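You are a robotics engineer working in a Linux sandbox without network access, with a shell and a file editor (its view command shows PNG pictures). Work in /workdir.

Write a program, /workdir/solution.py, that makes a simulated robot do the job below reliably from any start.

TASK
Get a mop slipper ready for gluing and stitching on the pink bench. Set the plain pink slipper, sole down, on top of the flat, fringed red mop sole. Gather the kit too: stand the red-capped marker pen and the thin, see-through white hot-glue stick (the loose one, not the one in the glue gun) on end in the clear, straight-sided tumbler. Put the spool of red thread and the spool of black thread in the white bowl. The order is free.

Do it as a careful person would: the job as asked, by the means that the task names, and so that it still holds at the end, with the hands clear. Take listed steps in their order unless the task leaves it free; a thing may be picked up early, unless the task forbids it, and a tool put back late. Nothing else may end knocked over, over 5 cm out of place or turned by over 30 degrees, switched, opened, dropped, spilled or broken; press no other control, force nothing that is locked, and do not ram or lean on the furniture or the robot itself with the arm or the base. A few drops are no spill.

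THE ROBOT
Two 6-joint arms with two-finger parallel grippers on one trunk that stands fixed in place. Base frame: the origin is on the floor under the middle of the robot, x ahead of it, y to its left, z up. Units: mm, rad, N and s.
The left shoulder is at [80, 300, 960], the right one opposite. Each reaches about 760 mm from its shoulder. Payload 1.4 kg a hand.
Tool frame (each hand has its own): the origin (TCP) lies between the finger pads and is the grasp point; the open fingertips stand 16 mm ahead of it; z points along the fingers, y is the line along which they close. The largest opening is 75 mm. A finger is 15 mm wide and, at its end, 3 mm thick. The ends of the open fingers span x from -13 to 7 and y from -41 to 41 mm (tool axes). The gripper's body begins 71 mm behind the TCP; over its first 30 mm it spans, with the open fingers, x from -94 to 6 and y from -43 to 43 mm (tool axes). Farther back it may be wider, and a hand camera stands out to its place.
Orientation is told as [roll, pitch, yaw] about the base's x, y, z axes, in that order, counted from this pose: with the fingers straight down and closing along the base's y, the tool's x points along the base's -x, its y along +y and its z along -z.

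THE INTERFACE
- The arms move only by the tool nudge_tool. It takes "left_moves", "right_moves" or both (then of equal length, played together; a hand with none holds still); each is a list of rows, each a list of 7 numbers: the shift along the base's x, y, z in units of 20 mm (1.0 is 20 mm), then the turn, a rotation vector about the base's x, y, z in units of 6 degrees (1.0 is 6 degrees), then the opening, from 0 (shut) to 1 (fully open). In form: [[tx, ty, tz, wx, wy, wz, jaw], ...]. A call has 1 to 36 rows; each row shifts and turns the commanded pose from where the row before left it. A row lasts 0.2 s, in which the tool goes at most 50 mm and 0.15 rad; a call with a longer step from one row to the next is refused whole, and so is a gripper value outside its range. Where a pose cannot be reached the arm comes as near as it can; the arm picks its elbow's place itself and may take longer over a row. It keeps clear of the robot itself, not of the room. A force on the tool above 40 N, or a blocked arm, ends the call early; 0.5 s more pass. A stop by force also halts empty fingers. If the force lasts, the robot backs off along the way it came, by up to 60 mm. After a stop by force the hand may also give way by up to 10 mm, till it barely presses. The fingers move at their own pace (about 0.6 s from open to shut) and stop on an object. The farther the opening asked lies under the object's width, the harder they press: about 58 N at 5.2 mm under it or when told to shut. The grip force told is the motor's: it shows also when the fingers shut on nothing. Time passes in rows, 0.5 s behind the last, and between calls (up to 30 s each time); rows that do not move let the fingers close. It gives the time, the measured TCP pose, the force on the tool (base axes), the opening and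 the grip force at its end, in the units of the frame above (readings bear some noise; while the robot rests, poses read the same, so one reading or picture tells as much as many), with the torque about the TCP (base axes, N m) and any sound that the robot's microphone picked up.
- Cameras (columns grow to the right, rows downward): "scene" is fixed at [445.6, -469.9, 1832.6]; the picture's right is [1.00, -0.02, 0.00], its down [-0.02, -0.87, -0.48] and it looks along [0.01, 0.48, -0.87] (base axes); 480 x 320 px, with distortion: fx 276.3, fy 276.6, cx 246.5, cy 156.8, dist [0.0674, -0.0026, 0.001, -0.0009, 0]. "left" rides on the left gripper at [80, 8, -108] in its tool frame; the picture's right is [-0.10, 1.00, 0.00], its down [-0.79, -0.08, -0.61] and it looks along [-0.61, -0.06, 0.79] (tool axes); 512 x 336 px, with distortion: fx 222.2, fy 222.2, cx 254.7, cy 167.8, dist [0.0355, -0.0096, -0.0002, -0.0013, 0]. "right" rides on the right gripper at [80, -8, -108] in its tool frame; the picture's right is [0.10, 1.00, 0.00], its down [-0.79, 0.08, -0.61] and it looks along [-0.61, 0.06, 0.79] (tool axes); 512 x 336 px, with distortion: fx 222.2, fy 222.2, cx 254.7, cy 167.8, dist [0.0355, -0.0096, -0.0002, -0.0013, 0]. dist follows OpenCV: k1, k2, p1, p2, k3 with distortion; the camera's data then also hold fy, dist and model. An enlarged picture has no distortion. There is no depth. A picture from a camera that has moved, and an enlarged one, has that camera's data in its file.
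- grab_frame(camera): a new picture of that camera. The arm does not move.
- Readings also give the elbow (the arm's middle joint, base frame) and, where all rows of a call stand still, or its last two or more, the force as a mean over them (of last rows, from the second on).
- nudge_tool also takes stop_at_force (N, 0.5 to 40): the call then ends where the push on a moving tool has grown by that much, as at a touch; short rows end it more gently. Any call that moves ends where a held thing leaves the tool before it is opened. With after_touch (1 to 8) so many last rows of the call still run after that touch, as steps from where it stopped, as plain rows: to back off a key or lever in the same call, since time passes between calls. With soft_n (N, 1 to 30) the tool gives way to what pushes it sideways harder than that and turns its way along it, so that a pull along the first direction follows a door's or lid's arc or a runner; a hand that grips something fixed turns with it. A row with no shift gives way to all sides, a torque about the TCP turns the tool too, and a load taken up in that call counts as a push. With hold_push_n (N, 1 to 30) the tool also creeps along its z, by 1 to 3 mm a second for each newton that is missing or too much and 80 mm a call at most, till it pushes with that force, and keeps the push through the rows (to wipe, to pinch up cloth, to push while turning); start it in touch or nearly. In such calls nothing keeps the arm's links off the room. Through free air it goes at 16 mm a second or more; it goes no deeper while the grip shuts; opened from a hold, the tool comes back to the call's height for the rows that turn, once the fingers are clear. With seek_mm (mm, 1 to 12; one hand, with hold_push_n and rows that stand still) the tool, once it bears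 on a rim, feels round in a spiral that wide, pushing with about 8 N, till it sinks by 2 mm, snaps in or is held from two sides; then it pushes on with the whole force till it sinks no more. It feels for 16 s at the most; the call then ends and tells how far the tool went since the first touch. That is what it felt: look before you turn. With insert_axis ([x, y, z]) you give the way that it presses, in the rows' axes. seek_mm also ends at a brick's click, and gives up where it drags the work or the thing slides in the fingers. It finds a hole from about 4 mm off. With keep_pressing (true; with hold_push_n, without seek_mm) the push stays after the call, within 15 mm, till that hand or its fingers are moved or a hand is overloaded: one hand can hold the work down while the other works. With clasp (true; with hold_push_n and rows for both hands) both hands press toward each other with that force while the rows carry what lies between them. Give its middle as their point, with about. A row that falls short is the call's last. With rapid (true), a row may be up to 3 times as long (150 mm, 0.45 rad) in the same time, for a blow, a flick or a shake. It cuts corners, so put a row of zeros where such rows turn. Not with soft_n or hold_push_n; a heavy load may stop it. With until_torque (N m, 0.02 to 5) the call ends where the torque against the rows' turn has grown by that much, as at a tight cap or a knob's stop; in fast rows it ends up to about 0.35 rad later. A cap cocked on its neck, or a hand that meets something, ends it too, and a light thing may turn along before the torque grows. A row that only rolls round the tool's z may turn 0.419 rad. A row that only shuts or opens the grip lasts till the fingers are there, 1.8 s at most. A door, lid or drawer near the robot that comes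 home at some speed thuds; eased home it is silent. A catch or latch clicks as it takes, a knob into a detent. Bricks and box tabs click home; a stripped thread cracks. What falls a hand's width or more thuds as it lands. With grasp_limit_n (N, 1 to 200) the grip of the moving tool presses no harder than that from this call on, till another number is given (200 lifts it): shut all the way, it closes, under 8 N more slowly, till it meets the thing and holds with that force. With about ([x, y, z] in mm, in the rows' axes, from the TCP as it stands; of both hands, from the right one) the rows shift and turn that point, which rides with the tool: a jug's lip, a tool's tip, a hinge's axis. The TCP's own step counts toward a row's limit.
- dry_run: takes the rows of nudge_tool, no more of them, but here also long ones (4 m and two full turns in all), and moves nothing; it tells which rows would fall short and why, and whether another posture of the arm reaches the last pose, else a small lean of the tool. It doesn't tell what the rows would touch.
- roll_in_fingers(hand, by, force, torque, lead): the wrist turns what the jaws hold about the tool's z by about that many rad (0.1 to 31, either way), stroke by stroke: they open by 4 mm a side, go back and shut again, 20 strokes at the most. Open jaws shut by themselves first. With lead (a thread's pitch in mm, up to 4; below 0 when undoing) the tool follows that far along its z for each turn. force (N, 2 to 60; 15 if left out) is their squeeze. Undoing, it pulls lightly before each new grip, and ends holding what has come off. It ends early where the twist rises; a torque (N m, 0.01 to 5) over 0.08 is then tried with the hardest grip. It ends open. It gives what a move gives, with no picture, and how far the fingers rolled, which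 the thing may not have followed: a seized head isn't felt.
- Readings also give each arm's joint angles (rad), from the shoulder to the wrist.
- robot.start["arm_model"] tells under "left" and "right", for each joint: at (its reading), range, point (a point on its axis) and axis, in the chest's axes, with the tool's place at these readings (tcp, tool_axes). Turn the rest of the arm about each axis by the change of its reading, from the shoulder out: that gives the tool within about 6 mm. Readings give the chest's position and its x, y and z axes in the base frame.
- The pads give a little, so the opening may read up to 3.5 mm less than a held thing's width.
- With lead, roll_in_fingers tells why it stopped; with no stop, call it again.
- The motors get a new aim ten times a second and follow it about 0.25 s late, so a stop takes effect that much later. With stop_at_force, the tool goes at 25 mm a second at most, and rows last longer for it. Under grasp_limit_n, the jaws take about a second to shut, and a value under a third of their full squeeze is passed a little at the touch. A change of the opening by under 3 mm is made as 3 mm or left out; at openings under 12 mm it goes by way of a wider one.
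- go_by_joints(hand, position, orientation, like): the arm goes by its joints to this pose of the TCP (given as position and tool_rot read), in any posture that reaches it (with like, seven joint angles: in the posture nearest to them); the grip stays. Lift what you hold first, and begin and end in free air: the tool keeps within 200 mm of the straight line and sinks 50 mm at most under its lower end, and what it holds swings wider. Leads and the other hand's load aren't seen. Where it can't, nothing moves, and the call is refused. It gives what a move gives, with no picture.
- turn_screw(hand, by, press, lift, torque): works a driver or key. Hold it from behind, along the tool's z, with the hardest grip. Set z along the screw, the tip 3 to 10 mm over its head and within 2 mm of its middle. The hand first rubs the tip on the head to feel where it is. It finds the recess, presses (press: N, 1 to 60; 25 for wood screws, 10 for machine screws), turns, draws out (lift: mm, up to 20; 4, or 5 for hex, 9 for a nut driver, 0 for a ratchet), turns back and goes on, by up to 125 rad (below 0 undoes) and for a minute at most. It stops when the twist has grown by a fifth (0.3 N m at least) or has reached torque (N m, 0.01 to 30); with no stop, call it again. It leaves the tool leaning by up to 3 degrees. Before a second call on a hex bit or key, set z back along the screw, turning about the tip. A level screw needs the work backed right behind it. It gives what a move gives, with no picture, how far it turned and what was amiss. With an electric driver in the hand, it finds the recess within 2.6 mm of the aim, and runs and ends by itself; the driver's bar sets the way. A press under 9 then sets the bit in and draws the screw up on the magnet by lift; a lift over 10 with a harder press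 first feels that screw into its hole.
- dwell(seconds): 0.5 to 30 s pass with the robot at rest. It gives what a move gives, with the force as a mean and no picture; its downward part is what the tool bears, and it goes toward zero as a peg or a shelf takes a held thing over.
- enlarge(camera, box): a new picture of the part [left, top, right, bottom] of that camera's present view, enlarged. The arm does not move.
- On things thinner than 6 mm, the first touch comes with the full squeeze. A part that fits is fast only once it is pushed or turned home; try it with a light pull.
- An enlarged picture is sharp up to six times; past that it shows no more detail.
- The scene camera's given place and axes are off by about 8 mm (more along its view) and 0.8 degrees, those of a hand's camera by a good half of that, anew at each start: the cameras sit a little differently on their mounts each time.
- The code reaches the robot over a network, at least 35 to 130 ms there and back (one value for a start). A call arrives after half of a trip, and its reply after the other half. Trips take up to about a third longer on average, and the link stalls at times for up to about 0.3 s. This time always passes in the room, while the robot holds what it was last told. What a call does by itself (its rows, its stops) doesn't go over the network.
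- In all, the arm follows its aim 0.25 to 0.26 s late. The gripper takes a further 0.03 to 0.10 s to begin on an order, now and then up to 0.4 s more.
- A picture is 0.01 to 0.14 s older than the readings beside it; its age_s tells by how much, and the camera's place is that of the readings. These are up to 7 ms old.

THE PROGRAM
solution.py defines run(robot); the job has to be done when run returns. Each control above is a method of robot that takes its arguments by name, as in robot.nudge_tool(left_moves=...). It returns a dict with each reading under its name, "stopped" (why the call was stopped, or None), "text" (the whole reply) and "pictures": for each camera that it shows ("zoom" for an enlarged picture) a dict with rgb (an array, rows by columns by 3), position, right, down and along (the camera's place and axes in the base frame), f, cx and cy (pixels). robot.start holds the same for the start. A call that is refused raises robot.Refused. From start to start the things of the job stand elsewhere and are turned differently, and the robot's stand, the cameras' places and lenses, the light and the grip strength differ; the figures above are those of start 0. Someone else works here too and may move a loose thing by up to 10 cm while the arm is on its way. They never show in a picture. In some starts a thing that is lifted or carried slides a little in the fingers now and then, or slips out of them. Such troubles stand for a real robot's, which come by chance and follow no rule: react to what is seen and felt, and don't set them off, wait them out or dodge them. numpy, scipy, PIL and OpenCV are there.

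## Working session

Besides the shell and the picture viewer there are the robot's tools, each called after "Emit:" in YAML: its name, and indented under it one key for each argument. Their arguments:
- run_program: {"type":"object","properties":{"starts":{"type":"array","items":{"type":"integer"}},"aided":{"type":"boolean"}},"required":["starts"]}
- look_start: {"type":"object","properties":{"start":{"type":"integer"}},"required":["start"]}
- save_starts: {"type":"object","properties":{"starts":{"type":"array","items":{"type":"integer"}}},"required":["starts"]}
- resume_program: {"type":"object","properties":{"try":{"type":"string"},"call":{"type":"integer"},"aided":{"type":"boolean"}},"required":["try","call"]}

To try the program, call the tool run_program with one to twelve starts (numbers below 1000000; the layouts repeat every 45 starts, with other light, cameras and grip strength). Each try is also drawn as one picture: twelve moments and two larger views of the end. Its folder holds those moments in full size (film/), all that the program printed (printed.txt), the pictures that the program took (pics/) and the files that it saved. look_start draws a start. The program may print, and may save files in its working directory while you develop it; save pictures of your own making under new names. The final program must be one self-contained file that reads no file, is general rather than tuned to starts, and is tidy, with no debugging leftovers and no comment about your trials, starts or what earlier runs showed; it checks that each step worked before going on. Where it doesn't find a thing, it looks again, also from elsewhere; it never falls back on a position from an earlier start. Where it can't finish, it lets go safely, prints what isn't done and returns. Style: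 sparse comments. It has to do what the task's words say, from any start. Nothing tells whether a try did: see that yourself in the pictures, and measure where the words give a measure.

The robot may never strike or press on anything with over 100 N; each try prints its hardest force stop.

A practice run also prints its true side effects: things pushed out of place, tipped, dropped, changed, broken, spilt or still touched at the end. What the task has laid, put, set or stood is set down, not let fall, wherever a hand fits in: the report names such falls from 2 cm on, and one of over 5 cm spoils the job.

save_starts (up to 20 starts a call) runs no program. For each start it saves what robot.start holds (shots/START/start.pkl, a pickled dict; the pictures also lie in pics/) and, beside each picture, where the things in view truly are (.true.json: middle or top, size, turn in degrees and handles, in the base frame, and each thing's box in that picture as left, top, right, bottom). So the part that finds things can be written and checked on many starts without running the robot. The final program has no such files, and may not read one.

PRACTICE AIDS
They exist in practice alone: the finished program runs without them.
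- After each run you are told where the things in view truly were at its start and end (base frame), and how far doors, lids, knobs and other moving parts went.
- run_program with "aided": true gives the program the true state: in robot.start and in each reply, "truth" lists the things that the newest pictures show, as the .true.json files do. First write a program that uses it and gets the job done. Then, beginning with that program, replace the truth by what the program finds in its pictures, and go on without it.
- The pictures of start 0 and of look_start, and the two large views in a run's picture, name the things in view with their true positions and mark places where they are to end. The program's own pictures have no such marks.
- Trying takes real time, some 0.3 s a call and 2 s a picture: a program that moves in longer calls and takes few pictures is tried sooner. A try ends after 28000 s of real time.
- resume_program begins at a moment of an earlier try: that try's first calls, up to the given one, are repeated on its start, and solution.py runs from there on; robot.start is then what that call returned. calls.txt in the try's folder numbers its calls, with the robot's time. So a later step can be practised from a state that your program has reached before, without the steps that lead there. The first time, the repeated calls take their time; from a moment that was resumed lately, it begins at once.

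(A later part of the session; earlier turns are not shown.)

```bash
cd /workdir && cat src/d_arm.py
```

```text
# ---------------------------------------------------------------- moving

class Setback(Exception):
    """A step did not go as planned."""


class Arm:
    """Moves the fingers to true poses, allowing for the joints' friction and play."""
    FRICTION = rad([.19, .52, .42, .36, .3, .28])
    PLAY = rad([.14, .05, .05, .05, .05, .05])
    WIDEST = 75.0

    def __init__(self, robot, hand, world):
        self.robot, self.hand, self.world = robot, hand, world
        self.reading = self.aim = self.q = ik(hand, read_pose(robot.start, hand))[0]
        self.gap = robot.start[hand + '_finger_gap']
        self.jaw = self.opening = self.WIDEST   # the gap asked for, and the one before the last grip
        self.held = self.grip = None    # the thing in the fingers, and its pose in the tool's axes

    @property
    def tool(self):
        return self.world.tool(self.hand, self.q)

    def send(self, twists, **options):
        """Plays shifts and turns of the commanded pose, each in as few rows as it takes."""
        splits = np.ceil(np.maximum(norm(twists[:, :3], axis=1) / 48, norm(twists[:, 3:], axis=1) / .145) + 1e-9)
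        rows = np.repeat(twists / splits[:, None], splits.astype(int), 0) / np.repeat([20, rad(6)], 3)
        for part in np.array_split(rows, -(-len(rows) // 36)):
            moves = np.c_[part, np.full(len(part), self.jaw / self.WIDEST)].tolist()
            reply = self.robot.nudge_tool(**{self.hand + '_moves': moves}, **options)
            self.reading = ik(self.hand, read_pose(reply, self.hand))[0]
            self.q = np.clip(self.q, self.reading - self.PLAY, self.reading + self.PLAY)
            self.gap = reply[self.hand + '_finger_gap']
            lost = self.held and (self.gap < 2.5 or 'left the tool' in str(reply['stopped']))
            if lost:
                self.world.x[self.held.slot][:2] = self.tool[:2, 3]
                self.held = None
            if reply['stopped']:
                self.aim = self.reading
            if reply['stopped'] or lost:
                raise Setback(reply['stopped'] or 'the fingers are empty')

    def follow(self, path, touching=False):
        """Plays a list of joint vectors, one a row."""
        lead, last, aims = self.aim - self.q, self.q, [self.aim]
        full = self.FRICTION + self.PLAY
        for q in path:
            lead = np.clip(lead + 4 * (q - last), np.minimum(lead, -full), np.maximum(lead, full))
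            aims.append(q + lead)
            last = q
        poses = fk(self.hand, np.array(aims))
        self.aim = aims[-1]
        self.send(np.array([twist_between(a, b) for a, b in zip(poses, poses[1:])] + [np.zeros(6)]))
        lag = twist_between(poses[-1], fk(self.hand, self.reading))
        if norm(lag[:3]) > 35 or norm(lag[3:]) > rad(6):
            self.send(np.tile(lag / 5, (5, 1)))
            self.aim = self.reading
            raise Setback('something is in the way')
        if not touching:
            # Near full stretch, a millimetre of reach is degrees at the elbow.
            slack = 1.8 * self.FRICTION + np.array([0, .5, 1, .55, 0, 0]) * .012 / max(np.sin(self.reading[2]), .15)
            self.aim = np.clip(self.aim, self.reading - slack, self.reading + slack)

    @staticmethod
    def timing(A, B, pace):
        twist = twist_between(A, B)
        rows = int(1.5 * max(norm(twist[:3]), 330 * norm(twist[3:])) / pace) + 1
        t = np.arange(1, rows + 1)[:, None] / rows
        return t * t * (3 - 2 * t), twist

    def line(self, A, B, pace):
        share, twist = self.timing(A, B, pace)
        return self.world.joints(self.hand, twisted(A, share * twist))[0]

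    def swing(self, A, B, pace):
        a, b = self.world.joints(self.hand, np.array([A, B]))[0]
        return a + self.timing(A, B, pace)[0] * (b - a)

    def go(self, T, pace=14, within=0, touching=False):
        """Goes straight to a pose, and corrects until `within` so many mm; in free air, height matters less."""
        for _ in range(1 if not within else 3 if touching else 4):
            self.follow(self.line(self.tool, T, pace), touching)
            if norm((self.tool[:3, 3] - T[:3, 3]) * [1, 1, .7 if touching else .35]) < within:
                break

    def set_jaw(self, gap, **options):
        self.jaw = min(gap, self.WIDEST)
        self.send(np.zeros((2, 6)), **options)

    def shut(self):
        """Grips, and waits for the fingers to come to rest on what gives way."""
        self.opening = self.jaw
        for _ in range(5):
            before = self.gap
            self.set_jaw(0, grasp_limit_n=30)
            if before - self.gap < 1.5 and self.gap < self.opening - 5:
                break


# ---------------------------------------------------------------- planning

Move = namedtuple('Move', 'cost pose entry gap haul', defaults=[None])


def gripper_distance(points, gap):
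    x, y, z = points[..., 0], np.abs(points[..., 1]), points[..., 2]
    back, out = 16 - z, y - gap / 2
    finger = np.maximum.reduce([-back, back - 88, x - 7, .83 * (-7 - .66 * back - x), -out, .95 * (out - 3 - .31 * back)])
    body = np.maximum.reduce([x - 8, -94 - x, y - 48, z + 58, -101 - z])
    wrist = np.sqrt((x + 43) ** 2 + y * y + (z - np.clip(z, -260, -100)) ** 2) - 38
    off_rod = np.maximum(y - 6, 0) ** 2 + (z + 110) ** 2
    rod = np.sqrt((x - np.clip(x, 0, 80)) ** 2 + off_rod) - 7
    camera = np.sqrt((x - 80) ** 2 + off_rod) - 20
    return np.minimum.reduce([finger, body, wrist, rod, camera])


def gripper_floor(poses, gap):
    """Height above the bench of the gripper's lowest point, the fingertips apart."""
    return np.min([apply(poses, points[points[:, 2] < 0])[..., 2].min(-1) - padding
                   for points, padding in gripper_parts(gap)], 0) - BENCH


def clearance(poses, gap, obstacles):
    clear = gripper_floor(poses, gap) + 3
    if len(poses) and len(obstacles):
        middle = poses[:, :3, 3].mean(0)
        near = np.float32(obstacles[norm(obstacles - middle, axis=1) < 230 + np.ptp(poses[:, :3, 3], axis=0).max()])
        for k in range(0, len(poses) if len(near) else 0, 100):
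            local = apply(np.float32(inv(poses[k:k + 100])), near)
            clear[k:k + 100] = np.minimum(clear[k:k + 100], gripper_distance(local, gap).min(1))
    return clear


def shortfall(value, wanted, scale, least):
    """A cost that grows as a margin falls under what is wanted, and is infinite under the least."""
    return np.where(value < least, np.inf, (np.maximum(wanted - value, 0) / scale) ** 2)


def seated(shape, grip):
    """The grip once the pads have squared a round thing up, and the thing's width between them."""
    if not isinstance(shape, Lathe):
        return grip, Arm.WIDEST
    _, _, axis, middle = (grip @ shape.frame)[:3].T
    endwise = abs(axis[1]) > .7
    squared = about(grip, middle, aligned(axis, unit(axis * (Y if endwise else X + Z))))
    return shifted(squared, -middle[1] * Y), 2 * (shape.half if endwise else shape.radius)


def bearing(hand, point):
    return np.arctan2(*(point - base(hand))[1::-1])


class Planner:
    """Chooses poses of the fingers that the arm can reach with the gripper clear of everything."""

    def __init__(self, world):
        self.world = world
        self.favoured = None    # the pose that a plan under way keeps to, unless another is clearly better

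    def obstacles(self, but=()):
        clouds = [apply(self.world.place(t), t.shape.cloud) for t in self.world.known(but)]
        return np.vstack(clouds + [self.world.contents(t) for t in self.world.known(but)] + [np.zeros((0, 3))])

    def strain(self, hand, poses):
        q, spare = ik(hand, poses)
        near = (spare > 0) & (joint_margin(q) > -.25)
        q, spare = self.world.joints(hand, poses[near], 1)
        cost = np.full(len(poses), np.inf)
        # The wrist's motor dips when the hand leans inward.
        cost[near] = (shortfall(spare, 14, 9, .3) + shortfall(joint_margin(q), .15, .1, .015)
                      + shortfall(np.pi - q[:, 1:4].sum(1), 0, .2, -9))
        return cost

    def raised(self, hand, T, height):
        """The pose above T, leant outward as far as the arm needs to get there."""
        T = shifted(T, height * Z)
        lean = rad(np.arange(0, 70, 2))
        poses = about(T, T[:3, 3], turn(turn(Z, bearing(hand, T[:3, 3])) @ -Y, lean))
        return poses[np.argmin(np.minimum(self.strain(hand, poses), 1e3) + 25 * lean)]

    def ranked(self, hand, poses, cost, gaps, obstacles, count=1, way=Z, lifts=(0, 22, 50)):
        """The cheapest poses that can be reached, and left along `way`, with the gripper clear."""
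        cost = cost + self.strain(hand, poses)
        if self.favoured is not None:
            change = inv(self.favoured) @ poses
            cost = cost + np.minimum(norm(change[:, :3, 3], axis=1) / 50 + 6 * norm(rotvec(change[:, :3, :3]), axis=1), 3)
        way = np.broadcast_to(way, (len(poses), 3))
        order = np.argsort(cost)[:np.isfinite(cost).sum()]
        moves = []
        for part in np.array_split(order, len(order) // 150 + 1):
            if not len(part) or (len(moves) >= count and moves[count - 1][0] < cost[part[0]]):
                break
            for gap in gaps:
                k, clear = part, np.full(len(part), np.inf)
                for lift in lifts:
                    clear = np.minimum(clear, clearance(shifted(poses[k], lift * way[k]), gap, obstacles))
                    k, clear = k[clear > .5], clear[clear > .5]
                tight = shortfall(clear, 12, 3.5, 0) + shortfall(clear, 4, 1, 0)
                moves += [(c, i, gap) for c, i in zip(cost[k] + tight, k)]
            moves.sort()
        return [Move(c, poses[i], way[i], gap) for c, i, gap in moves[:count]]

    @staticmethod
    def spool_grasps(hand, shape, place):
        """Across the thread, or from end to end."""
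        swing, pitch, roll, height, depth = grid(
            rad(np.r_[-120:-30:15, -30:31:10, 45:121:15]), rad(np.r_[-12:48:6, 48:78:3]),
            rad([0, -16, 16, -30, 30, -40, 40, -60, 60, -90, 90]), (14, 18) if shape.lying else (28, 36), (4, 9))
        R = pointing(bearing(hand, place[:3, 3]) + swing, pitch, roll)
        poses = pose(place[:3, 3] + height[:, None] * Z - depth[:, None] * R[:, :, 2], R)
        tilt = np.arcsin(np.abs(R[:, 2, 1]))
        cost = (.5 * swing ** 2 + (pitch - .35) ** 2 + .6 * roll ** 2 + shortfall(-tilt, 0, .25, -.68)
                + (height - height.min()) / 27 + ((depth - 4) / 3.5) ** 2
                + shortfall(height + (16 - depth) * R[:, 2, 2] - 34 * np.sin(tilt), 10 - 3 * shape.lying, 3, 4))
        if shape.lying:
            along = np.arcsin(np.minimum(np.abs(R[:, :, 1] @ place[:3, 0]), 1))
            cost = cost + shortfall(-np.minimum(along, np.pi / 2 - along), 0, .14, -.4)
        return poses[cost < np.inf], cost[cost < np.inf], (64 + 6 * shape.lying, 48)

    @staticmethod
    def cross_grasps(shape, place, ends):
        """Across a long thing, with the hand leaning along it."""
        if isinstance(shape, Convex):
            # The slipper has upright sides only at the back of its vamp.
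            middle, tips, gaps = shape.rest + 40, shape.rest + 33, (Arm.WIDEST,)
            ends, tilts, skews = (-14, -3), (0, -6, 6), (0, -8, 8)
        else:
            middle, tips, gaps = shape.radius, max(0, .45 * (shape.radius - 4)), 2 * shape.radius + np.array([28, 15])
            tilts, skews = np.array([0, -.5, .5, -1, 1]) * min(1.7 * shape.radius, 14), (0,)
        flip, pitch, tilt, skew, end = grid((0, np.pi), rad(np.arange(-36, 62, 4)), rad(tilts), rad(skews), ends)
        R = turn(X, tilt) @ pointing(flip + skew, pitch)
        anchor = np.c_[7 * np.clip(pitch / rad(30), -1, 1), 0 * pitch, 16 + 0 * pitch]
        height = tips + 7 * np.abs(np.sin(pitch)) - anchor[:, 0] * np.sin(pitch) + 8 * np.abs(tilt)
        point = np.c_[end, (middle - height) * np.tan(tilt), height]
        poses = pose(point - (R @ anchor[..., None])[..., 0], R)
        cost = 1.5 * pitch ** 2 + 1.5 * (tilt / np.max(rad(tilts))) ** 2 + 200 * skew ** 2
        if isinstance(shape, Convex):
            own = gripper_distance(apply(inv(poses), shape.cloud), 400).min(1)
            cost = cost + shortfall(own, 8, 4, -3) + (end - ends[0]) / 3
        return place @ poses, cost, gaps

    def grasps(self, hand, thing, count, ends=(0,), shift=0):
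        """Ways to take a thing; a pen is taken at one of `ends`, in mm from its middle."""
        shape, place = thing.shape, shifted(self.world.place(thing), shift)
        obstacles = self.obstacles([thing])
        if isinstance(shape, Lathe):
            obstacles = np.vstack([obstacles, apply(place, shape.cloud)])
        spool = GOALS[thing.name] == 'bowl'
        ways = self.spool_grasps(hand, shape, place) if spool else self.cross_grasps(shape, place, ends)
        return self.ranked(hand, *ways, obstacles, count)

    def into_tumbler(self, hand, thing, grip):
        shape, tumbler = thing.shape, self.world.things['tumbler']
        centre, (floor, rim) = self.world.place(tumbler)[:3, 3], tumbler.shape.profile[1:]
        axis = grip[:3, 0]
        middle = apply(grip, shape.radius * Z)[0]
        axis = axis * np.sign(axis @ middle)
        foot = middle + shape.half * axis
        facing = bearing(hand, centre)
        lean, toward, spin = np.c_[grid((0,), (0,), rad(np.arange(0, 360, 12))),
                                   grid(rad([7, 14, 20]), rad(np.arange(0, 360, 45)), rad(np.arange(0, 360, 12)))]
        up = turn(Z, facing + toward) @ turn(Y, lean) @ Z
        R = aligned(Z, up) @ turn(Z, spin) @ aligned(axis, -Z)
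        # The first pen keeps to one side, and the second to where there is most room.
        sides = (turn(Z, facing + rad(np.arange(0, 360, 20))) @ -Y)[:, :2]
        inside = self.world.contents(tumbler)
        side = sides[cKDTree(inside[:, :2]).query(centre[:2] + 14 * sides)[0].argmax() if len(inside) else 0]
        poses, costs, ways = [], [], []
        for offset, drop in product((9, 4, 0), (1, 7, 13, 18, 28, 38)):
            run = (rim[1] - floor[1] - drop) * up[:, :2] / up[:, 2:]
            low = offset * side - run / 2
            room = np.minimum(floor[0] - norm(low, axis=1), rim[0] - 2 - norm(low + run, axis=1)) - shape.radius
            point = centre + np.c_[low, floor[1] + drop + shape.radius * np.sin(lean)]
            poses.append(pose(point - R @ foot, R))
            costs.append(shortfall(room, 12, 3.5, 3) + 8 * lean ** 2 + (drop / 20) ** 3 + (9 - offset) / 9)
            ways.append(up)
        poses, costs, ways = map(np.concatenate, (poses, costs, ways))
        costs = costs + self.strain(hand, shifted(poses, (rim[1] + 15) * ways))
        return self.ranked(hand, poses, costs, (2 * shape.radius + 13,), self.obstacles([thing]), 1, ways, (0, 30))

    def into_bowl(self, hand, thing, grip):
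        bowl = self.world.things['bowl']
        centre = self.world.place(bowl)[:3, 3]
        facing = bearing(hand, centre)
        swing, pitch, roll, toward, out = grid(rad([-90, -65, -40, -20, 0, 20, 40, 65, 90]), rad(np.arange(0, 78, 5.5)),
                                               rad([0, -22, 22, -44, 44]), rad(np.arange(0, 360, 45)), (17, 28, 40))
        R = pointing(facing + swing, pitch, roll)
        cloud = apply(grip, thing.shape.cloud[::5])
        spot = out[:, None] * (turn(Z, facing + toward) @ X)
        body = (cloud - cloud.mean(0)) @ np.swapaxes(R, 1, 2) + spot[:, None]
        spot[:, 2] = (np.interp(norm(body[..., :2], axis=2), *bowl.shape.profile.T) - body[..., 2]).max(1)
        poses = pose(centre + spot - R @ cloud.mean(0), R)
        tilt = np.arccos(np.minimum(np.abs((R @ grip[:3, :3] @ thing.shape.frame[:3, 2])[:, 2]), 1))
        cost = .3 * swing ** 2 + roll ** 2 + np.minimum(30 * tilt ** 2, 2) + tilt + ((out - 17) / 12) ** 2
        inside = self.world.contents(bowl)
        if len(inside):
            apart = cKDTree(inside[:, :2]).query((centre + spot)[:, :2])[0] - thing.shape.radius
            cost = cost + shortfall(apart, 5, 3, -99)
        else:
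            cost = cost + .5 * (1 - np.cos(toward))
        drops = np.array([-2, 5, 11, 18, 32])
        poses = shifted(poses, drops[:, None, None] * Z).reshape(-1, 4, 4)
        cost = (cost + ((drops[:, None] + 2) / 8) ** 2).ravel()
        return self.ranked(hand, poses, cost, (seated(thing.shape, grip)[1] + 10,), self.obstacles([thing]))

    def onto_mop(self, hand, thing, grip):
        place = self.world.place(self.world.things['mop sole'])
        flip, skew, tilt, pull = grid((0, np.pi), rad([0, -3, 3, -6, 6, -10, 10]), rad(np.arange(0, 19, 2)),
                                      (0, 6, 13, 21))
        facing = turn(Z, bearing(hand, place[:3, 3]))
        R = turn(facing @ -Y, tilt) @ place[:3, :3] @ turn(Z, flip + skew)
        lowest = (R @ slab(SLIPPER_OUTLINE, (thing.shape.rest,)).T)[:, 2].min(1)
        point = place[:3, 3] - pull[:, None] * (facing @ X) + (MOP_TOP + 7 - lowest)[:, None] * Z
        cost = 2 * (flip > 0) + (skew / rad(4)) ** 2 + (tilt / rad(4)) ** 2 + (pull / 5) ** 2
        return self.ranked(hand, pose(point, R) @ inv(grip), cost, (Arm.WIDEST,), self.obstacles([thing]))

    def onto_bench(self, hand, thing, grip):
        """Sets a held thing on a free part of the bench where it is easy to take again."""
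        x, y, yaw = grid(self.world.front + np.arange(0, 220, 25), np.arange(-450, 460, 25), rad(np.arange(0, 360, 20)))
        places = pose(np.c_[x, y, BENCH + 1 - thing.shape.rest + 0 * x], turn(Z, yaw))
        points = apply(places, thing.shape.cloud[::len(thing.shape.cloud) // 25])[..., :2]
        obstacles = self.obstacles([thing])
        room = cKDTree(obstacles[:, :2]).query(points)[0].min(1)
        goal = self.world.things[GOALS[thing.name]]
        out = places[:, :2, 3] - base('left' if self.world.x[goal.slot][1] > 0 else 'right')[:2]
        askew = np.sin(yaw - np.arctan2(out[:, 1], out[:, 0])) * (len(thing.shape.yaws) > 1)
        cost = (shortfall(room, 70, 18, 15) + shortfall(points[..., 0].min(1) - self.world.front, 15, 15, -25)
                + shortfall(-norm(out, axis=1), -540, 50, -9e3) + 4 * askew ** 2
                + norm(places[:, :2, 3] - self.world.x[thing.slot][:2], axis=1) / 150)
        gap = min(seated(thing.shape, grip)[1] + 15, Arm.WIDEST)
        return self.ranked(hand, places @ inv(grip), cost, (gap,), obstacles)

    def setting(self, hand, thing, grip, aside):
        """The best way to set a held thing in its place (or aside), or None."""
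        way = {'bowl': self.into_bowl, 'tumbler': self.into_tumbler, 'mop sole': self.onto_mop}[GOALS[thing.name]]
        return next(iter((self.onto_bench if aside else way)(hand, thing, grip)), None)

    def taking(self, hand, thing, aside):
        """The grasp that is best for both taking a thing and setting it in its place (or aside), or None."""
        if GOALS[thing.name] == 'tumbler':
            end = thing.shape.half - 1.4 * thing.shape.radius - 4
            grasps = [g for share in ((-1, -.5, 0, .5, 1) if aside else (-1, 1))
                      for g in self.grasps(hand, thing, 2 if aside else 14, (share * end,))]
        else:
            grasps = self.grasps(hand, thing, 3 if aside or GOALS[thing.name] == 'bowl' else 40)
        best = None
        for grasp in sorted(grasps, key=lambda g: g.cost):
            if best and grasp.cost >= best.cost:
                break
            grip, _ = seated(thing.shape, inv(grasp.pose) @ self.world.place(thing))
            setting = self.setting(hand, thing, grip, aside)
            if setting and (not best or grasp.cost + setting.cost < best.cost):
                best = grasp._replace(cost=grasp.cost + setting.cost)
        return best

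    def hardship(self, thing, shift):
        """The cost of either hand's best grasp on a shifted thing; out of reach, it grows with the distance."""
        far = min(norm((self.world.place(thing)[:3, 3] + shift - base(hand))[:2]) for hand in SIDE)
        return min([g.cost for hand in SIDE for g in self.grasps(hand, thing, 1, shift=shift)] + [max(far - 600, 100) / 4])

    def drawing(self, hand, thing):
        """How to draw a thing, by the shut fingers on its top, to where it is easier to take; or None."""
        obstacles = self.obstacles([thing])
        cloud = apply(self.world.place(thing), thing.shape.cloud)
        top = cloud[cloud[:, 2] > cloud[:, 2].max() - 1.5].mean(0)
        facing = bearing(hand, top)
        swing, pitch, roll, beyond = grid(rad(np.r_[-60:-20:10, -20:21:5, 30:61:10]), rad(np.r_[24:60:6, 60:79:3]),
                                          rad(np.arange(-104, 105, 13)), (8, 4, 0, -4, -7))
        R = pointing(facing + swing, pitch, roll)
        poses = pose(top + beyond[:, None] * (turn(Z, facing) @ X) - 3 * Z - 16 * R[:, :, 2], R)
        # The tips have to touch before the fingers' thicker backs do, or the thing tips and slips away.
        backs = R[:, 2] @ np.array([(7, 25, -81), (7, -25, -81), (-59, 9, -81), (-59, -9, -81)]).T
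        cost = swing ** 2 + ((8 - beyond) / 3) ** 2 + shortfall(backs.min(1), 8, 3, -9)
        found = self.ranked(hand, poses, cost + self.strain(hand, shifted(poses, -6 * Z)), (0,), obstacles, 40)
        now, moves = self.hardship(thing, 0) if found else 0, []
        outward = turn(Z, facing) @ X
        for heading, length in product(turn(Z, rad(np.arange(60, 301, 30))) @ outward, (50, 80)) if now > 6 else ():
            swept = cloud[::4] + np.linspace(20, length + 15, 4)[:, None, None] * heading
            room = cKDTree(obstacles[:, :2]).query(swept[..., :2])[0].min() if len(obstacles) else np.inf
            # What is drawn falls behind the fingers.
            then = self.hardship(thing, .8 * length * heading) if room > 5 else np.inf
            if then < now - 4:
                cost = (np.array([m.cost for m in found]) + then + length / 25 + shortfall(room, 25, 10, 0)
                        + shortfall(-heading @ outward, .8, .4, -1))
                ends = shifted(np.array([m.pose for m in found]), length * heading)
                moves += [Move(m.cost, shifted(m.pose, -length * heading), Z, 0, length * heading)
                          for m in self.ranked(hand, ends, cost, (0,), obstacles, 1, -heading, (0, length / 2))]
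        return min(moves, key=lambda m: m.cost, default=None)

    def choose(self, things):
        """The next (hand, thing, means): the first easy one, else the least hard; None if nothing can be done."""
        options = []
        for (means, bias), thing in product((('direct', 0), ('aside', 14), ('draw', 10)), things):
            bias += (4 + bias / 4) * thing.tries + 30 * (means == 'draw' and thing.shape.lying)
            # The marker comes last, as it stands out of the tumbler.
            bias += 30 * (thing.name == 'marker' and len(things) > 1)
            for hand in sorted(SIDE, key=lambda h: -SIDE[h] * self.world.x[thing.slot][1]):
                if options and min(o[0] for o in options) < max(bias, 8):
                    break
                move = self.drawing(hand, thing) if means == 'draw' else self.taking(hand, thing, means == 'aside')
                if move:
                    options.append((move.cost + bias, hand, thing, means))
        return min(options, key=lambda o: o[0])[1:] if options else None

    def route(self, arm, goal):
        """Joint path to a pose: up, across above everything, and down."""
        obstacles = self.obstacles()
        best = None
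        for height in np.arange(0, 180, 20):
            level = max(arm.tool[2, 3], goal[2, 3]) + height
            A, B = (self.raised(arm.hand, T, level - T[2, 3]) if level > T[2, 3] + 5 else T for T in (arm.tool, goal))
            poses = self.world.tool(arm.hand, arm.swing(A, B, 20))
            clear = clearance(poses, arm.gap, obstacles)
            if arm.held:
                # What is held may pivot between the pads on the way.
                cloud = apply(pose(R=turn(Y, rad([-11, 0, 11]))) @ arm.grip, arm.held.shape.cloud[::3])
                load = apply(poses, cloud.reshape(-1, 3))
                clear = np.minimum(clear, load[..., 2].min(1) - BENCH)
                if len(obstacles):
                    clear = np.minimum(clear, cKDTree(obstacles).query(load, distance_upper_bound=40)[0].min(1) - 4)
            away = np.minimum(*(norm(poses[:, :3, 3] - T[:3, 3], axis=1) for T in (arm.tool, goal)))
            margin = (clear - np.minimum(3 + .3 * away, 16 if arm.held else 28)).min()
            if best is None or margin > best[0] + 1:
                best = (margin, np.vstack([arm.line(arm.tool, A, 22), arm.swing(A, B, 36), arm.line(B, goal, 22)]))
            if margin > 0:
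                break
        return best[1]
```

```bash
cd /workdir && cat src/a_geom.py src/b_shapes.py; cat dev/tail.py; cat dev/n.sh dev/x13.py
```

```text
"""Sets the slipper on the mop sole, the spools in the bowl, and the marker and glue stick in the tumbler."""
from collections import namedtuple
from contextlib import suppress
from functools import lru_cache
from itertools import product

import cv2
import numpy as np
from scipy.spatial import cKDTree
from scipy.spatial.transform import Rotation

BENCH = 800.0
X, Y, Z = np.eye(3)
SIDE = {'left': 1, 'right': -1}
GOALS = {'slipper': 'mop sole', 'red spool': 'bowl', 'black spool': 'bowl', 'glue stick': 'tumbler', 'marker': 'tumbler'}
rad = np.radians
norm = np.linalg.norm


# ---------------------------------------------------------------- geometry and kinematics

def unit(v):
    return v / np.maximum(norm(v, axis=-1, keepdims=True), 1e-9)


def turn(axis, angle=1.0):
    v = np.asarray(angle, float)[..., None] * axis
    return Rotation.from_rotvec(v.reshape(-1, 3)).as_matrix().reshape(v.shape + (3,))


def rotvec(R):
    return Rotation.from_matrix(R).as_rotvec()


def pose(p=(0, 0, 0), R=np.eye(3)):
    p = np.asarray(p, float)
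    T = np.zeros(np.broadcast_shapes(p.shape[:-1], R.shape[:-2]) + (4, 4))
    T[..., :3, :3], T[..., :3, 3], T[..., 3, 3] = R, p, 1
    return T


def inv(T):
    R = np.swapaxes(T[..., :3, :3], -1, -2)
    return pose(-(R @ T[..., :3, 3:])[..., 0], R)


def apply(T, points):
    return points @ np.swapaxes(T[..., :3, :3], -1, -2) + T[..., None, :3, 3]


def shifted(T, by):
    return pose(T[..., :3, 3] + by, T[..., :3, :3])


def twisted(T, twist):
    return pose(T[..., :3, 3] + twist[..., :3], turn(twist[..., 3:]) @ T[..., :3, :3])


def about(poses, point, R):
    return pose(point + (R @ (poses[..., :3, 3] - point)[..., None])[..., 0], R @ poses[..., :3, :3])


def aligned(a, b):
    """The shortest turns that take the unit vector a to the unit vectors b."""
    axis = np.cross(a, b)
    return turn(unit(axis + 1e-9 * X), np.arctan2(norm(axis, axis=-1), b @ a))


def on_bench(x, y, yaw):
    return pose((x, y, BENCH), turn(Z, yaw))


def twist_between(A, B):
    return np.r_[B[:3, 3] - A[:3, 3], rotvec(B[:3, :3] @ A[:3, :3].T)]


def grid(*axes):
    return np.array(list(product(*axes)), float).T


def pointing(azimuth, pitch, roll=0.0):
    """Tool axes with the fingers leaning from straight down toward an azimuth."""
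    return turn(Z, azimuth) @ turn(Y, np.pi - pitch) @ turn(Z, roll)


UPPER, FORE, LINK = 264.0, 252.3, 73.8
WRIST = np.array([-43.3, 0, -166.7])


def base(hand):
    return np.array([60.0, 300 * SIDE[hand], 960])


def skeleton(hand, q):
    """The elbow and the two wrist joints for joint angles q."""
    slope = np.cumsum(q[..., 1:4], -1)
    out = 20 + np.cumsum(np.sin(slope) * [UPPER, FORE, LINK], -1)
    up = np.cumsum(np.cos(slope) * [UPPER, FORE, LINK], -1)
    return base(hand) + np.stack([out * np.cos(q[..., :1]), out * np.sin(q[..., :1]), up], -1)


def fk(hand, q):
    R = turn(Z, q[..., 0]) @ turn(Y, q[..., 1:4].sum(-1)) @ turn(X, q[..., 4]) @ turn(Z, q[..., 5])
    return pose(skeleton(hand, q)[..., 2, :] - R @ WRIST, R)


def ik(hand, T):
    """Joint angles for a tool pose, and the reach left over in mm."""
    W = T[..., :3, 3] + T[..., :3, :3] @ WRIST - base(hand)
    azimuth = np.arctan2(W[..., 1], W[..., 0])
    M = turn(Z, -azimuth) @ T[..., :3, :3]
    slope = np.arctan2(M[..., 0, 2], M[..., 2, 2]) % (2 * np.pi)
    out = np.hypot(W[..., 0], W[..., 1]) - 20 - LINK * np.sin(slope)
    up = W[..., 2] - LINK * np.cos(slope)
    span = np.hypot(out, up)
    bend = np.arccos(np.clip((span ** 2 - UPPER ** 2 - FORE ** 2) / (2 * UPPER * FORE), -1, 1))
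    shoulder = np.arctan2(out, up) - np.arctan2(FORE * np.sin(bend), UPPER + FORE * np.cos(bend))
    q = np.stack([azimuth, shoulder, bend, slope - shoulder - bend, -np.arcsin(np.clip(M[..., 1, 2], -1, 1)),
                  np.arctan2(M[..., 1, 0], M[..., 1, 1])], -1)
    return q, UPPER + FORE - span


def jacobian(hand, q):
    """The TCP's motion and the tool's turn (rows) for each joint (columns)."""
    joints, T, F = skeleton(hand, q), fk(hand, q), turn(Z, q[..., 0])
    across = F[..., 1]
    axes = np.stack([F[..., 2], across, across, across, (F @ turn(Y, q[..., 1:4].sum(-1)))[..., 0], T[..., :3, 2]], -2)
    pivots = np.concatenate([base(hand) + np.array([[0], [20]]) * F[..., None, :, 0], joints, joints[..., 2:, :]], -2)
    return np.swapaxes(np.concatenate([np.cross(axes, T[..., None, :3, 3] - pivots), axes], -1), -1, -2)


def sag(q):
    """How far the links bend under their own weight, as joint angles."""
    upper, fore, hand = np.moveaxis(np.sin(np.cumsum(q[..., 1:4], -1)), -1, 0)
    return rad(np.stack([0 * hand, .27 * upper + .24 * fore + .12 * hand, .07 * fore, .23 * hand,
                         .28 * np.cos(q[..., 1:4].sum(-1)) * np.sin(q[..., 4]), -.12 * hand * np.sin(q[..., 5])], -1))


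def bent(q, least):
    """Nearly the same pose, with the elbow bent by at least an angle."""
    return q + np.maximum(least - q[..., 2:3], 0) * [0, -.49, 1, -.51, 0, 0]


def joint_margin(q):
    return np.min(np.minimum(q - [-1.2, -1.2, -1.0, -1.29, -1.4, -2.05], [1.2, 2.0, 2.7, 1.77, 1.4, 2.05] - q), -1)


def read_pose(reply, hand):
    R = Rotation.from_euler('xyz', reply[hand + '_tool_rot']).as_matrix()
    return pose(reply[hand + '_position'], R @ np.diag([-1.0, 1, -1]))


# ---------------------------------------------------------------- shapes

# Colours as multiples of the bench's own.
PLAIN, WHITE, RED, BLACK = (1, 1, 1), (.96, 1.34, 1.48), (.62, .24, .24), (.2, .18, .18)
TAN, MILKY, PINK, CRIMSON = (.79, .89, .71), (.87, 1.0, 1.01), (.98, 1.2, 1.38), (.9, .28, .56)
SMOKY, PALE, OLIVE = (.45, .45, .45), (.82, 1.03, 1.09), (.83, .88, .81)


@lru_cache(None)
def contrast(a, b):
    """Channel weights that give 1 for the step from colour b to a, and little for shading."""
    a, b = np.array(a, float), np.array(b, float)
    w = np.linalg.solve(.04 * np.eye(3) + np.outer(a, a) + np.outer(b, b), a - b)
    return w / (w @ (a - b))


def rings(profile, spacing=7.0):
    """Points on the surface that an (r, z) profile sweeps round the z axis."""
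    profile = np.array(profile, float)
    points = []
    for a, b in zip(profile, profile[1:]):
        for r, z in np.linspace(a, b, int(norm(b - a) / spacing) + 2):
            angle = np.linspace(0, 2 * np.pi, int(2 * np.pi * r / spacing) + 6, endpoint=False)
            points.append(np.c_[r * np.cos(angle), r * np.sin(angle), angle * 0 + z])
    return np.unique(np.vstack(points).round(3), axis=0)


def arc(z, r, middle, half, left, right):
    n = max(5, int(2 * half * r / 5))
    angle = middle + half * ((np.arange(n) + .5) * 2 / n - 1)
    out = np.c_[np.cos(angle), np.sin(angle), np.zeros(n)]
    return r * out + z * Z, np.cross(Z, out), np.tile(contrast(left, right), (n, 1))


class Shape:
    """Origin on the bench, z up. edges(eye) gives outline points, their tangents and colour steps."""
    yaws = np.zeros(1)
    step = 3.0
    rough = 0.5
    rest = 0.0
    shadow = 0.0        # the contact shadow swallows edges lower than this
    steepness = 0.0     # the least slope of a line of sight along which the outline is sharp
    radius = 45.0
    height = 0.0
    seed = None
    lying = False


class Lathe(Shape):
    """Sections (from, to, radius, colour) on one axis, standing along z or lying along x."""

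    def __init__(self, sections, lying=False, step=3.0, both_ways=False):
        self.sections, self.lying, self.step = sections, lying, step
        self.radius = max(s[2] for s in sections)
        self.half = sections[-1][1]
        self.shadow = 5.5 if self.radius > 5 else -1
        self.frame = pose(self.radius * Z, turn(Y, np.pi / 2)) if lying else pose(self.half * Z)
        profile = [(0, -self.half)] + [(r, z) for a, b, r, _ in sections for z in (a, b)] + [(0, self.half)]
        self.cloud = apply(self.frame, rings(profile))
        if lying:
            span = 2 * np.pi if both_ways else np.pi
            self.yaws = np.linspace(0, span, int(span * self.half / step / 1.3) + 6, endpoint=False)
            self.seed = (self.radius, next(c for a, b, r, c in sections if b > 0))

    def edges(self, eye):
        eye = apply(inv(self.frame), eye)[0]
        toward, far = np.arctan2(eye[1], eye[0]), np.hypot(eye[0], eye[1])
        parts = []
        for a, b, r, colour in self.sections:
            n = int((b - a) / 6)
            for side in (1, -1):
                angle = toward + side * np.arccos(min(r / far, .99))
                along = np.linspace(a + 2.5, b - 2.5, n)[:, None] * Z
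                parts.append((along + r * np.array([np.cos(angle), np.sin(angle), 0]),
                              np.tile(side * Z, (n, 1)), np.tile(contrast(colour, PLAIN), (n, 1))))
        for (_, z, r0, below), (_, _, r1, above) in zip(self.sections, self.sections[1:]):
            if below != above:
                parts.append(arc(z, max(r0, r1) if (eye[2] > z) == (r1 > r0) else min(r0, r1), toward, 1.1,
                                 above, below))
        for sign, (_, _, r, colour) in ((-1, self.sections[0]), (1, self.sections[-1])):
            facing = sign * eye[2] > self.half
            colours = (colour, PLAIN) if facing == (sign > 0) else (PLAIN, colour)
            parts.append(arc(sign * self.half, r, toward + np.pi * facing, 1.45, *colours))
        points, tangents, weights = map(np.vstack, zip(*parts))
        shown = np.ones(len(points), bool)
        for a, b, r, _ in self.sections:
            for z in (a, b):
                t = (z - points[:, 2]) / (eye[2] - points[:, 2] + 1e-6)
                crossing = points[:, :2] + t[:, None] * (eye - points)[:, :2]
                shown &= (t < 1e-4) | (t > 1) | (norm(crossing, axis=1) > r - .05)
        return apply(self.frame, points[shown]), tangents[shown] @ self.frame[:3, :3].T, weights[shown]


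class Vessel(Shape):
    """An open vessel, seen by its rim: circles (radius, colour inside, colour outside)."""

    def __init__(self, profile, circles, step, steepness):
        self.profile, self.step, self.steepness = np.array(profile, float), step, steepness
        self.radius, self.height = self.profile[-1]
        self.cloud = rings(profile)
        parts = [arc(self.height, r, 0, np.pi, inside, outside) for r, inside, outside in circles]
        self.rim = tuple(map(np.vstack, zip(*parts)))

    def edges(self, eye):
        return self.rim


class Convex(Shape):
    """A nearly convex thing, seen by the hull of its corners."""
    yaws = rad(np.arange(0, 360, 6))

    def __init__(self, corners, colour, step, rough, rest=0.0):
        self.step, self.rough, self.rest = step, rough, rest
        self.cloud = corners + rest * Z
        self.weight = contrast(colour, PLAIN)
        self.seed = (rest + corners[:, 2].max() * .7, colour)

    def ring(self, eye):
        flat = (self.cloud - eye)[:, :2] / np.maximum(eye[2] - self.cloud[:, 2:], 5)
        return self.cloud[cv2.convexHull(np.float32(flat * 1000), returnPoints=False)[:, 0]]

    def edges(self, eye):
        start = self.ring(eye)
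        side = np.roll(start, -1, 0) - start
        length = norm(side, axis=1)
        count = np.where(length < 45, np.round(length / 10), 0).astype(int)
        k = np.repeat(np.arange(len(start)), count)
        share = (np.arange(len(k)) - (np.cumsum(count) - count)[k] + .5) / count[k]
        return start[k] + share[:, None] * side[k], unit(side[k]), np.tile(self.weight, (len(k), 1))


class Flat(Convex):
    steepness = .35

    def ring(self, eye):
        return np.vstack([self.cloud[1::2], self.cloud[-2::-2]])


def slab(outline, heights):
    return np.array([(x, y, z) for x, left, right in outline for y in (left, right) for z in heights], float)


def slipper_corners(outline, crown, sole, boxy):
    """The sole, and over its front the arches of the vamp: crown holds their heights."""
    angle = np.linspace(0, np.pi, 13)[1:-1]
    across, up = np.sign(np.cos(angle)) * np.abs(np.cos(angle)) ** boxy, np.sin(angle) ** boxy
    arches = []
    for k, ((x, left, right), top) in enumerate(zip(outline[5:], crown)):
        arches.append(np.c_[x - 17 * up * (k == 0), (left + right) / 2 + ((left - right) / 2 - 3) * across,
                            sole[1] + (top - sole[1]) * up])
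    return np.vstack([slab(outline, sole)] + arches)


# Outlines as (x, left edge, right edge), the toe toward +x.
SLIPPER_OUTLINE = [(-137, 8, -10), (-128, 27, -31), (-113, 38, -41), (-90, 43, -44), (-55, 42, -43), (-20, 44, -43),
                   (5, 48, -46), (30, 53, -51), (55, 56, -55), (80, 57, -52), (100, 54, -42), (118, 44, -31),
                   (131, 30, -15), (138, 14, 3)]
MOP_OUTLINE = [(-159, 14, -14), (-147, 40, -40), (-128, 56, -57), (-100, 66, -63), (-60, 63, -62), (-20, 63, -63),
               (20, 71, -71), (55, 77, -77), (85, 77, -76), (115, 67, -63), (143, 46, -44), (160, 22, -9)]
SLIPPER = slipper_corners(SLIPPER_OUTLINE, (71, 68, 62, 56, 50, 45, 37, 23), (10.5, 15), .95)
MOP_TOP = 15.0


def spool(flange, thread, lying):
    return Lathe([(-21.5, -17.5, 14, flange), (-17.5, 17.5, 12.5, thread), (17.5, 21.5, 14, flange)], lying)


def stick(colour):
    return Lathe([(-50, 50, 3.5, colour)], True, 2.5)


SHAPES = {
    'mop sole': [Flat(slab(MOP_OUTLINE, (10,)), CRIMSON, 8, 3.0)],
    'bowl': [Vessel([(0, 8), (30, 8), (48, 16), (61, 30), (69, 45), (74, 61)], [(74.5, WHITE, PLAIN)], 5, .25)],
    'slipper': [Convex(SLIPPER, PINK, 6, 1.0), Convex(SLIPPER, PINK, 6, 1.0, rest=MOP_TOP)],
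    'marker': [Lathe([(-67.5, -59.5, 7.7, RED), (-59.5, 19, 8.3, PALE), (19, 67.5, 8.8, RED)], True, 4, True)],
    'red spool': [spool(PALE, RED, False), spool(PALE, RED, True)],
    'black spool': [spool(TAN, BLACK, False), spool(TAN, BLACK, True)],
    'tumbler': [Vessel([(0, 10), (30, 10), (34.5, 110)], [(36, SMOKY, PLAIN), (33.2, PLAIN, SMOKY)], 3, .42)],
    'glue stick': [stick(MILKY)],
}
# On end, the stick catches less light.
ON_END = {'marker': SHAPES['marker'][0], 'glue stick': stick(OLIVE)}




# ===== development logging =====
import pickle as _pk, time as _tm, traceback as _tb
np.set_printoptions(precision=1, suppress=True, linewidth=220)
_NOTES = []
_LOG = []
def _note(*a):
    _NOTES.append('%3d ' % len(_LOG) + ' '.join(str(x) for x in a))
class _Proxy:
    def __init__(s, r): s._r = r; s.start = r.start; s.Refused = r.Refused; _LOG.append(('start', None, r.start))
    def __getattr__(s, n):
        def f(**k):
            rep = getattr(s._r, n)(**k); _LOG.append((n, k, rep))
            if rep.get('stopped'): _note('STOPPED', rep['stopped'])
            return rep
        return f
def _short(x):
    if isinstance(x, Thing): return x.name
    if isinstance(x, Arm): return x.hand
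    if isinstance(x, Move): return 'Move(c%.1f p%s pitch%.0f gap%.0f)' % (x.cost, x.pose[:3, 3], np.degrees(np.arccos(-x.pose[2, 2].clip(-1, 1))), x.gap)
    if isinstance(x, np.ndarray) and x.shape == (4, 4): return str(x[:3, 3])
    if isinstance(x, (list, tuple)): return '[' + ','.join(_short(y) for y in x) + ']'
    if isinstance(x, dict): return ' '.join('%s:%s' % (_short(k)[:5], _short(v)) for k, v in x.items() if not (isinstance(v, tuple) and v[1] == 0))
    if isinstance(x, (float, np.floating)): return '%.2f' % x
    if isinstance(x, View): return x.camera
    if isinstance(x, Shape): return 'lying' if x.lying else 'rest' if x.rest else 'S'
    if callable(x): return 'f'
    return str(x)
def _wrap(cls, name, show_args=True, extra=None):
    if not hasattr(cls, name): return
    f = getattr(cls, name)
    def g(self, *a, **k):
        try: r = f(self, *a, **k)
        except Setback as e:
            if not getattr(e, 'told', 0): _note('SETBACK in', name, e); e.told = 1
            raise
        if extra != 'quiet': _note(name, _short([x for x in a if not isinstance(x, list)]) if show_args else '', '->', _short(r) if r is not None else '', extra(self, a, k, r) if extra else '')
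        return r
    setattr(cls, name, g)
_VIEWS = []
def _fz(w, a, k, r):
    v = a[0]
    _VIEWS.append((len(_LOG), v.camera, np.uint8(v.rgb), v.pose.copy(), v.f, v.centre, v.dist, v.plain, v.robot, {t.name: (SHAPES[t.name].index(t.shape), w.x[t.slot].copy()) for t in w.known()}))
    return ''
def _force(s): return next(r for n, k, r in _LOG[::-1] if 'left_position' in r)[s.hand + '_ft_force']
_wrap(Map, 'fuse', extra=_fz); _wrap(Map, 'search'); _wrap(Map, 'fuse_fingertips', extra=lambda w, a, k, r: w.x[w.SLOTS[a[0][0].camera]][12:15])
_wrap(Arm, 'go', extra=lambda s, a, k, r: 'err %s F %s gap %s n=%s' % (s.tool[:3, 3] - a[0][:3, 3], _force(s), s.gap, k.get('within')) + ' ' + _held(s))
_wrap(Arm, 'set_jaw', extra=lambda s, a, k, r: 'gap %s at %s' % (s.gap, s.tool[:3, 3]))
_wrap(Planner, 'taking'); _wrap(Planner, 'drawing', extra=lambda s, a, k, r: r and r.haul)
for _n in ('approach', 'take', 'set_down', 'deliver', 'draw', 'withdraw', 'find', 'look', 'last_look', 'let_go', 'look_around', 'still_holds'): _wrap(Job, _n)
for _n in ('in_place', 'in_bowl', 'in_tumbler'): _wrap(Map, _n)
_wrap(Planner, 'choose', False)
_HAND = []
_wrap(Map, 'in_hand', False, extra=lambda w, a, k, r: (_HAND.append((len(_LOG), a[0].name, a[1], a[2], r, a[3].pose, a[3].robot)), 'turn %s shift %s' % (np.degrees(rotvec(r[1][:3, :3] @ a[2][:3, :3].T)), r[1][:3, 3] - a[2][:3, 3]))[1])
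_wrap(Job, 'travel', extra=lambda s, a, k, r: 'err %s gap %s' % (a[0].tool[:3, 3] - a[1][:3, 3], a[0].gap) + ' ' + _held(a[0]))
_wrap(Job, 'survey', extra=lambda s, a, k, r: '\n'.join([''] + ['    %s %s %s' % (h, np.degrees(s.world.x[Map.SLOTS[h]][:9]), s.world.x[Map.SLOTS[h]][9:15]) for h in SIDE] + ['    ' + ' '.join('%s %s' % (t.name[:5], s.world.x[t.slot] * [1, 1, 57.3]) for t in s.world.known())]))
def _truth():
    T = next((r['truth'] for n, k, r in _LOG[::-1] if r.get('truth')), [])
    return T
_TN = {'slipper': 'right-foot plain slipper', 'bowl': 'white bowl', 'marker': 'marker pen', 'red spool': 'thread spool', 'black spool': 'thread spool'}
def _tell(thing, near):
    c = [t for t in _truth() if t['name'] == _TN.get(thing.name, thing.name)]
    if not c: return ''
    t = min(c, key=lambda t: norm(np.array(t['centre']) - near))
    return 'TRUE %s foot %.0f tilt %s yaw %.0f d=%s' % (t['centre'], t['foot_top_z'][0], t['tilt'], t['yaw'], np.array(t['centre']) - near)
def _held(arm):
    if not arm.held: return ''
    T = arm.tool @ arm.grip
    c = arm.held.shape.cloud
    return _tell(arm.held, apply(T, (c.max(0) + c.min(0)) / 2 * [0, 0, 1])[0])
_run = run
def run(robot):
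    t0 = _tm.process_time()
    try:
        p = _Proxy(robot); _run(p)
        if robot.start.get('truth'): p.grab_frame(camera='scene')
    except Exception:
        _note(_tb.format_exc()); raise
    finally:
        _note('cpu %.0f' % (_tm.process_time() - t0))
        open('notes.txt', 'w').write('\n'.join(_NOTES) + '\n'); _pk.dump(_LOG, open('log.pkl', 'wb')); _pk.dump(_HAND, open('hand.pkl', 'wb'))
        _pk.dump([v[:2] + (None,) + v[3:8] + (None, v[9]) for v in _VIEWS], open('views.pkl', 'wb'))
#!/bin/bash
# n.sh RUN from-pattern count
awk -v p="$2" -v n="${3:-20}" 'f==0 && $0~p {f=1} f&&c++<n' /workdir/runs/$1/notes.txt | sed -e 's/  */ /g; s/\[ /[/g; s/ \]/]/g; s/\.0\b//g; s/ n=None//; s/ -> *$//' | cut -c1-${4:-200}
"""in_tumbler supports, present vs absent"""
from u import *
from v import getview
import glob,re
from multiprocessing import Pool
def one(run):
    cv2.setNumThreads(1)
    N=open(f'/workdir/runs/{run}/notes.txt').read().split('\n');L=load(run);V=pickle.load(open(f'/workdir/runs/{run}/views.pkl','rb'))
    put={n:min([int(l[:3]) for l in N if 'set_down' in l and n in l and 'False' in l] or [9999]) for n in('glue stick','marker')}
    calls=[int(l[:3]) for l in N if 'in_tumbler' in l and 'scene' in l]
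    calls=sorted({calls[0],calls[-1]})+[[int(l[:3]) for l in N if 'in_place [' in l and 'spool' in l][0]]
    out=[]
    for c in calls:
        try: w,things,r=getview(run,c,'s')
        except Exception: continue
        if 'tumbler' not in things: continue
        m=Map(L[0][2]);m.put(m.things['tumbler'],SHAPES['tumbler'][0],P(things['tumbler'][1]),1)
        if not w.inside(w.project(m.place(m.things['tumbler'])[None,:3,3]+[[0,0,0],[0,0,140]])).all(): continue
        for n in put: out.append((n,c>=put[n],c>=put['marker' if n!='marker' else 'glue stick'],m.in_tumbler(m.things[n],w)[0]))
    return out
if __name__=='__main__':
    runs=[d.split('/')[-2] for d in sorted(glob.glob('/workdir/runs/02[02]_*/views.pkl')+glob.glob('/workdir/runs/019_*/views.pkl'))]
    R=sum(Pool(2).map(one,runs),[])
    for key in sorted({r[:3] for r in R}): print(key,np.sort([r[3] for r in R if r[:3]==key]))
```

```bash
cd /workdir/dev && grep -v -E '^\s*[0-9]+ (fuse|go|travel|set_jaw|search|taking|look|last_look|approach|withdraw) ' ../runs/025_start241/notes.txt | sed -e 's/  */ /g; s/\[ /[/g; s/ \]/]/g; s/\.0\b//g' | cut -c1-170 | head -150
```

```text
 22 fuse_fingertips [75.00] -> True [0.9 4. -2.6]
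 31 fuse_fingertips [75.00] -> True [-0.3 -1.4 1.8]
 33 survey [] -> 
 left [-0.1 -0.1 -0. -1.3 0.4 -1.2 0.7 1. -0.2] [-0.5 0.1 0.4 1. 4.2 -3.2]
 right [0.2 0. -0. 1.5 1. -0.5 -0.9 1. -0.2] [-0.1 1. 0.5 -0.3 -1.1 1.4]
 mop s [535.5 450.1 -89.5] bowl [533.4 51.3 0.] slipp [597.7 212.5 -0.] marke [592.8 -354.6 -164.7] red s [710.7 -159.4 0.] black [673.1 -50.2 0.] tumbl [631.3 -162.9 0.]
 33 choose -> [left,slipper,direct] 
 49 take [left,slipper,False] -> 
 60 let_go [left,75.00,mop sole] -> 
 60 set_down [left,slipper,False] -> 
 60 deliver [left,slipper,False] -> 
 62 in_place [slipper,scene] -> True 
 62 choose -> [right,black spool,direct] 
 82 take [right,black spool,False] -> 
 95 let_go [right,38,bowl] -> 
 95 set_down [right,black spool,False] -> 
 95 deliver [right,black spool,False] -> 
 97 in_bowl [black spool,scene] -> [1,[549.8 68.2 808.]] 
 97 in_place [black spool,scene] -> True 
 97 choose -> [right,glue stick,direct] 
112 take [right,glue stick,False] -> 
116 in_hand -> [0.80,[31.7 0.1 31.4]] turn [-0. -0.6 0.1] shift [1.2 0.1 -1.4]
126 let_go [right,20.00,tumbler] -> 
126 set_down [right,glue stick,False] -> 
126 deliver [right,glue stick,False] -> 
128 in_tumbler [glue stick,scene] -> [0.67,[651.9 -146.6 856.4]] 
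128 in_place [glue stick,scene] -> True 
128 drawing [right,red spool] -> Move(c8.9 p[710.1 -169.7 845.7] pitch69 gap0) [-24.5 -76.2 0.]
128 drawing [left,red spool] -> None
128 choose -> [right,red spool,draw] 
128 drawing [right,red spool] -> Move(c8.9 p[710.1 -169.7 845.7] pitch69 gap0) [-24.5 -76.2 0.]
132 drawing [right,red spool] -> Move(c13.6 p[710.2 -169.7 845.7] pitch69 gap0) [-24.5 -76.2 0.]
141 draw [right,red spool] -> 
146 in_place [red spool,scene] -> False 
146 drawing [right,red spool] -> Move(c4.6 p[694.4 -194. 849.4] pitch54 gap0) [-27.3 -75.2 0.]
146 drawing [left,red spool] -> None
146 choose -> [right,red spool,draw] 
146 drawing [right,red spool] -> Move(c4.6 p[694.4 -194. 849.4] pitch54 gap0) [-27.3 -75.2 0.]
150 drawing [right,red spool] -> Move(c9.2 p[694.4 -193.9 849.4] pitch54 gap0) [-27.3 -75.2 0.]
157 draw [right,red spool] -> 
161 in_place [red spool,scene] -> False 
161 choose -> [right,red spool,direct] 
180 SETBACK in take the fingers missed the red spool
185 in_place [red spool,scene] -> False 
185 choose -> [right,red spool,direct] 
202 SETBACK in take the fingers missed the red spool
207 in_place [red spool,scene] -> False 
207 choose -> [right,red spool,direct] 
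222 SETBACK in take the fingers missed the red spool
227 in_place [red spool,scene] -> False 
227 choose -> [right,red spool,direct] 
245 SETBACK in take the fingers missed the red spool
250 in_place [red spool,scene] -> False 
250 choose -> [right,red spool,direct] 
265 SETBACK in take the fingers missed the red spool
270 in_place [red spool,scene] -> False 
270 choose -> [right,marker,direct] 
286 take [right,marker,False] -> 
290 in_hand -> [0.51,[-39.3 -0.4 42.9]] turn [-0. 1.3 0.1] shift [-1.2 -0.4 -0.1]
301 let_go [right,30.60,tumbler] -> 
301 set_down [right,marker,False] -> 
301 deliver [right,marker,False] -> 
304 in_tumbler [marker,scene] -> [0.33,[627.8 -149.5 876.8]] 
304 in_place [marker,scene] -> False 
312 look_around [] -> 
314 in_place [marker,scene] -> False 
314 find [marker] -> 
314 choose -> [right,red spool,direct] 
325 SETBACK in look the marker is not where it was
329 in_place [red spool,scene] -> False 
329 choose -> [right,marker,direct] 
345 SETBACK in take the fingers missed the marker
350 in_place [marker,scene] -> False 
350 choose -> [right,marker,direct] 
369 SETBACK in take the fingers missed the marker
374 in_place [marker,scene] -> False 
374 choose -> [right,marker,direct] 
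388 SETBACK in take the fingers missed the marker
393 in_place [marker,scene] -> False 
393 choose -> [right,marker,direct] 
408 SETBACK in take the fingers missed the marker
413 in_place [marker,scene] -> False 
413 choose -> [right,marker,direct] 
431 SETBACK in take the fingers missed the marker
436 in_place [marker,scene] -> False 
436 choose -> [right,marker,direct] 
452 SETBACK in take the fingers missed the marker
457 in_place [marker,scene] -> False 
457 choose -> 
458 in_place [slipper,scene] -> True 
459 in_bowl [black spool,scene] -> [1,[549.9 68.2 808.]] 
459 in_place [black spool,scene] -> True 
460 in_tumbler [glue stick,scene] -> [0.67,[636.6 -153. 854.3]] 
460 in_place [glue stick,scene] -> True 
460 still_holds [] -> True 
461 cpu 165
```

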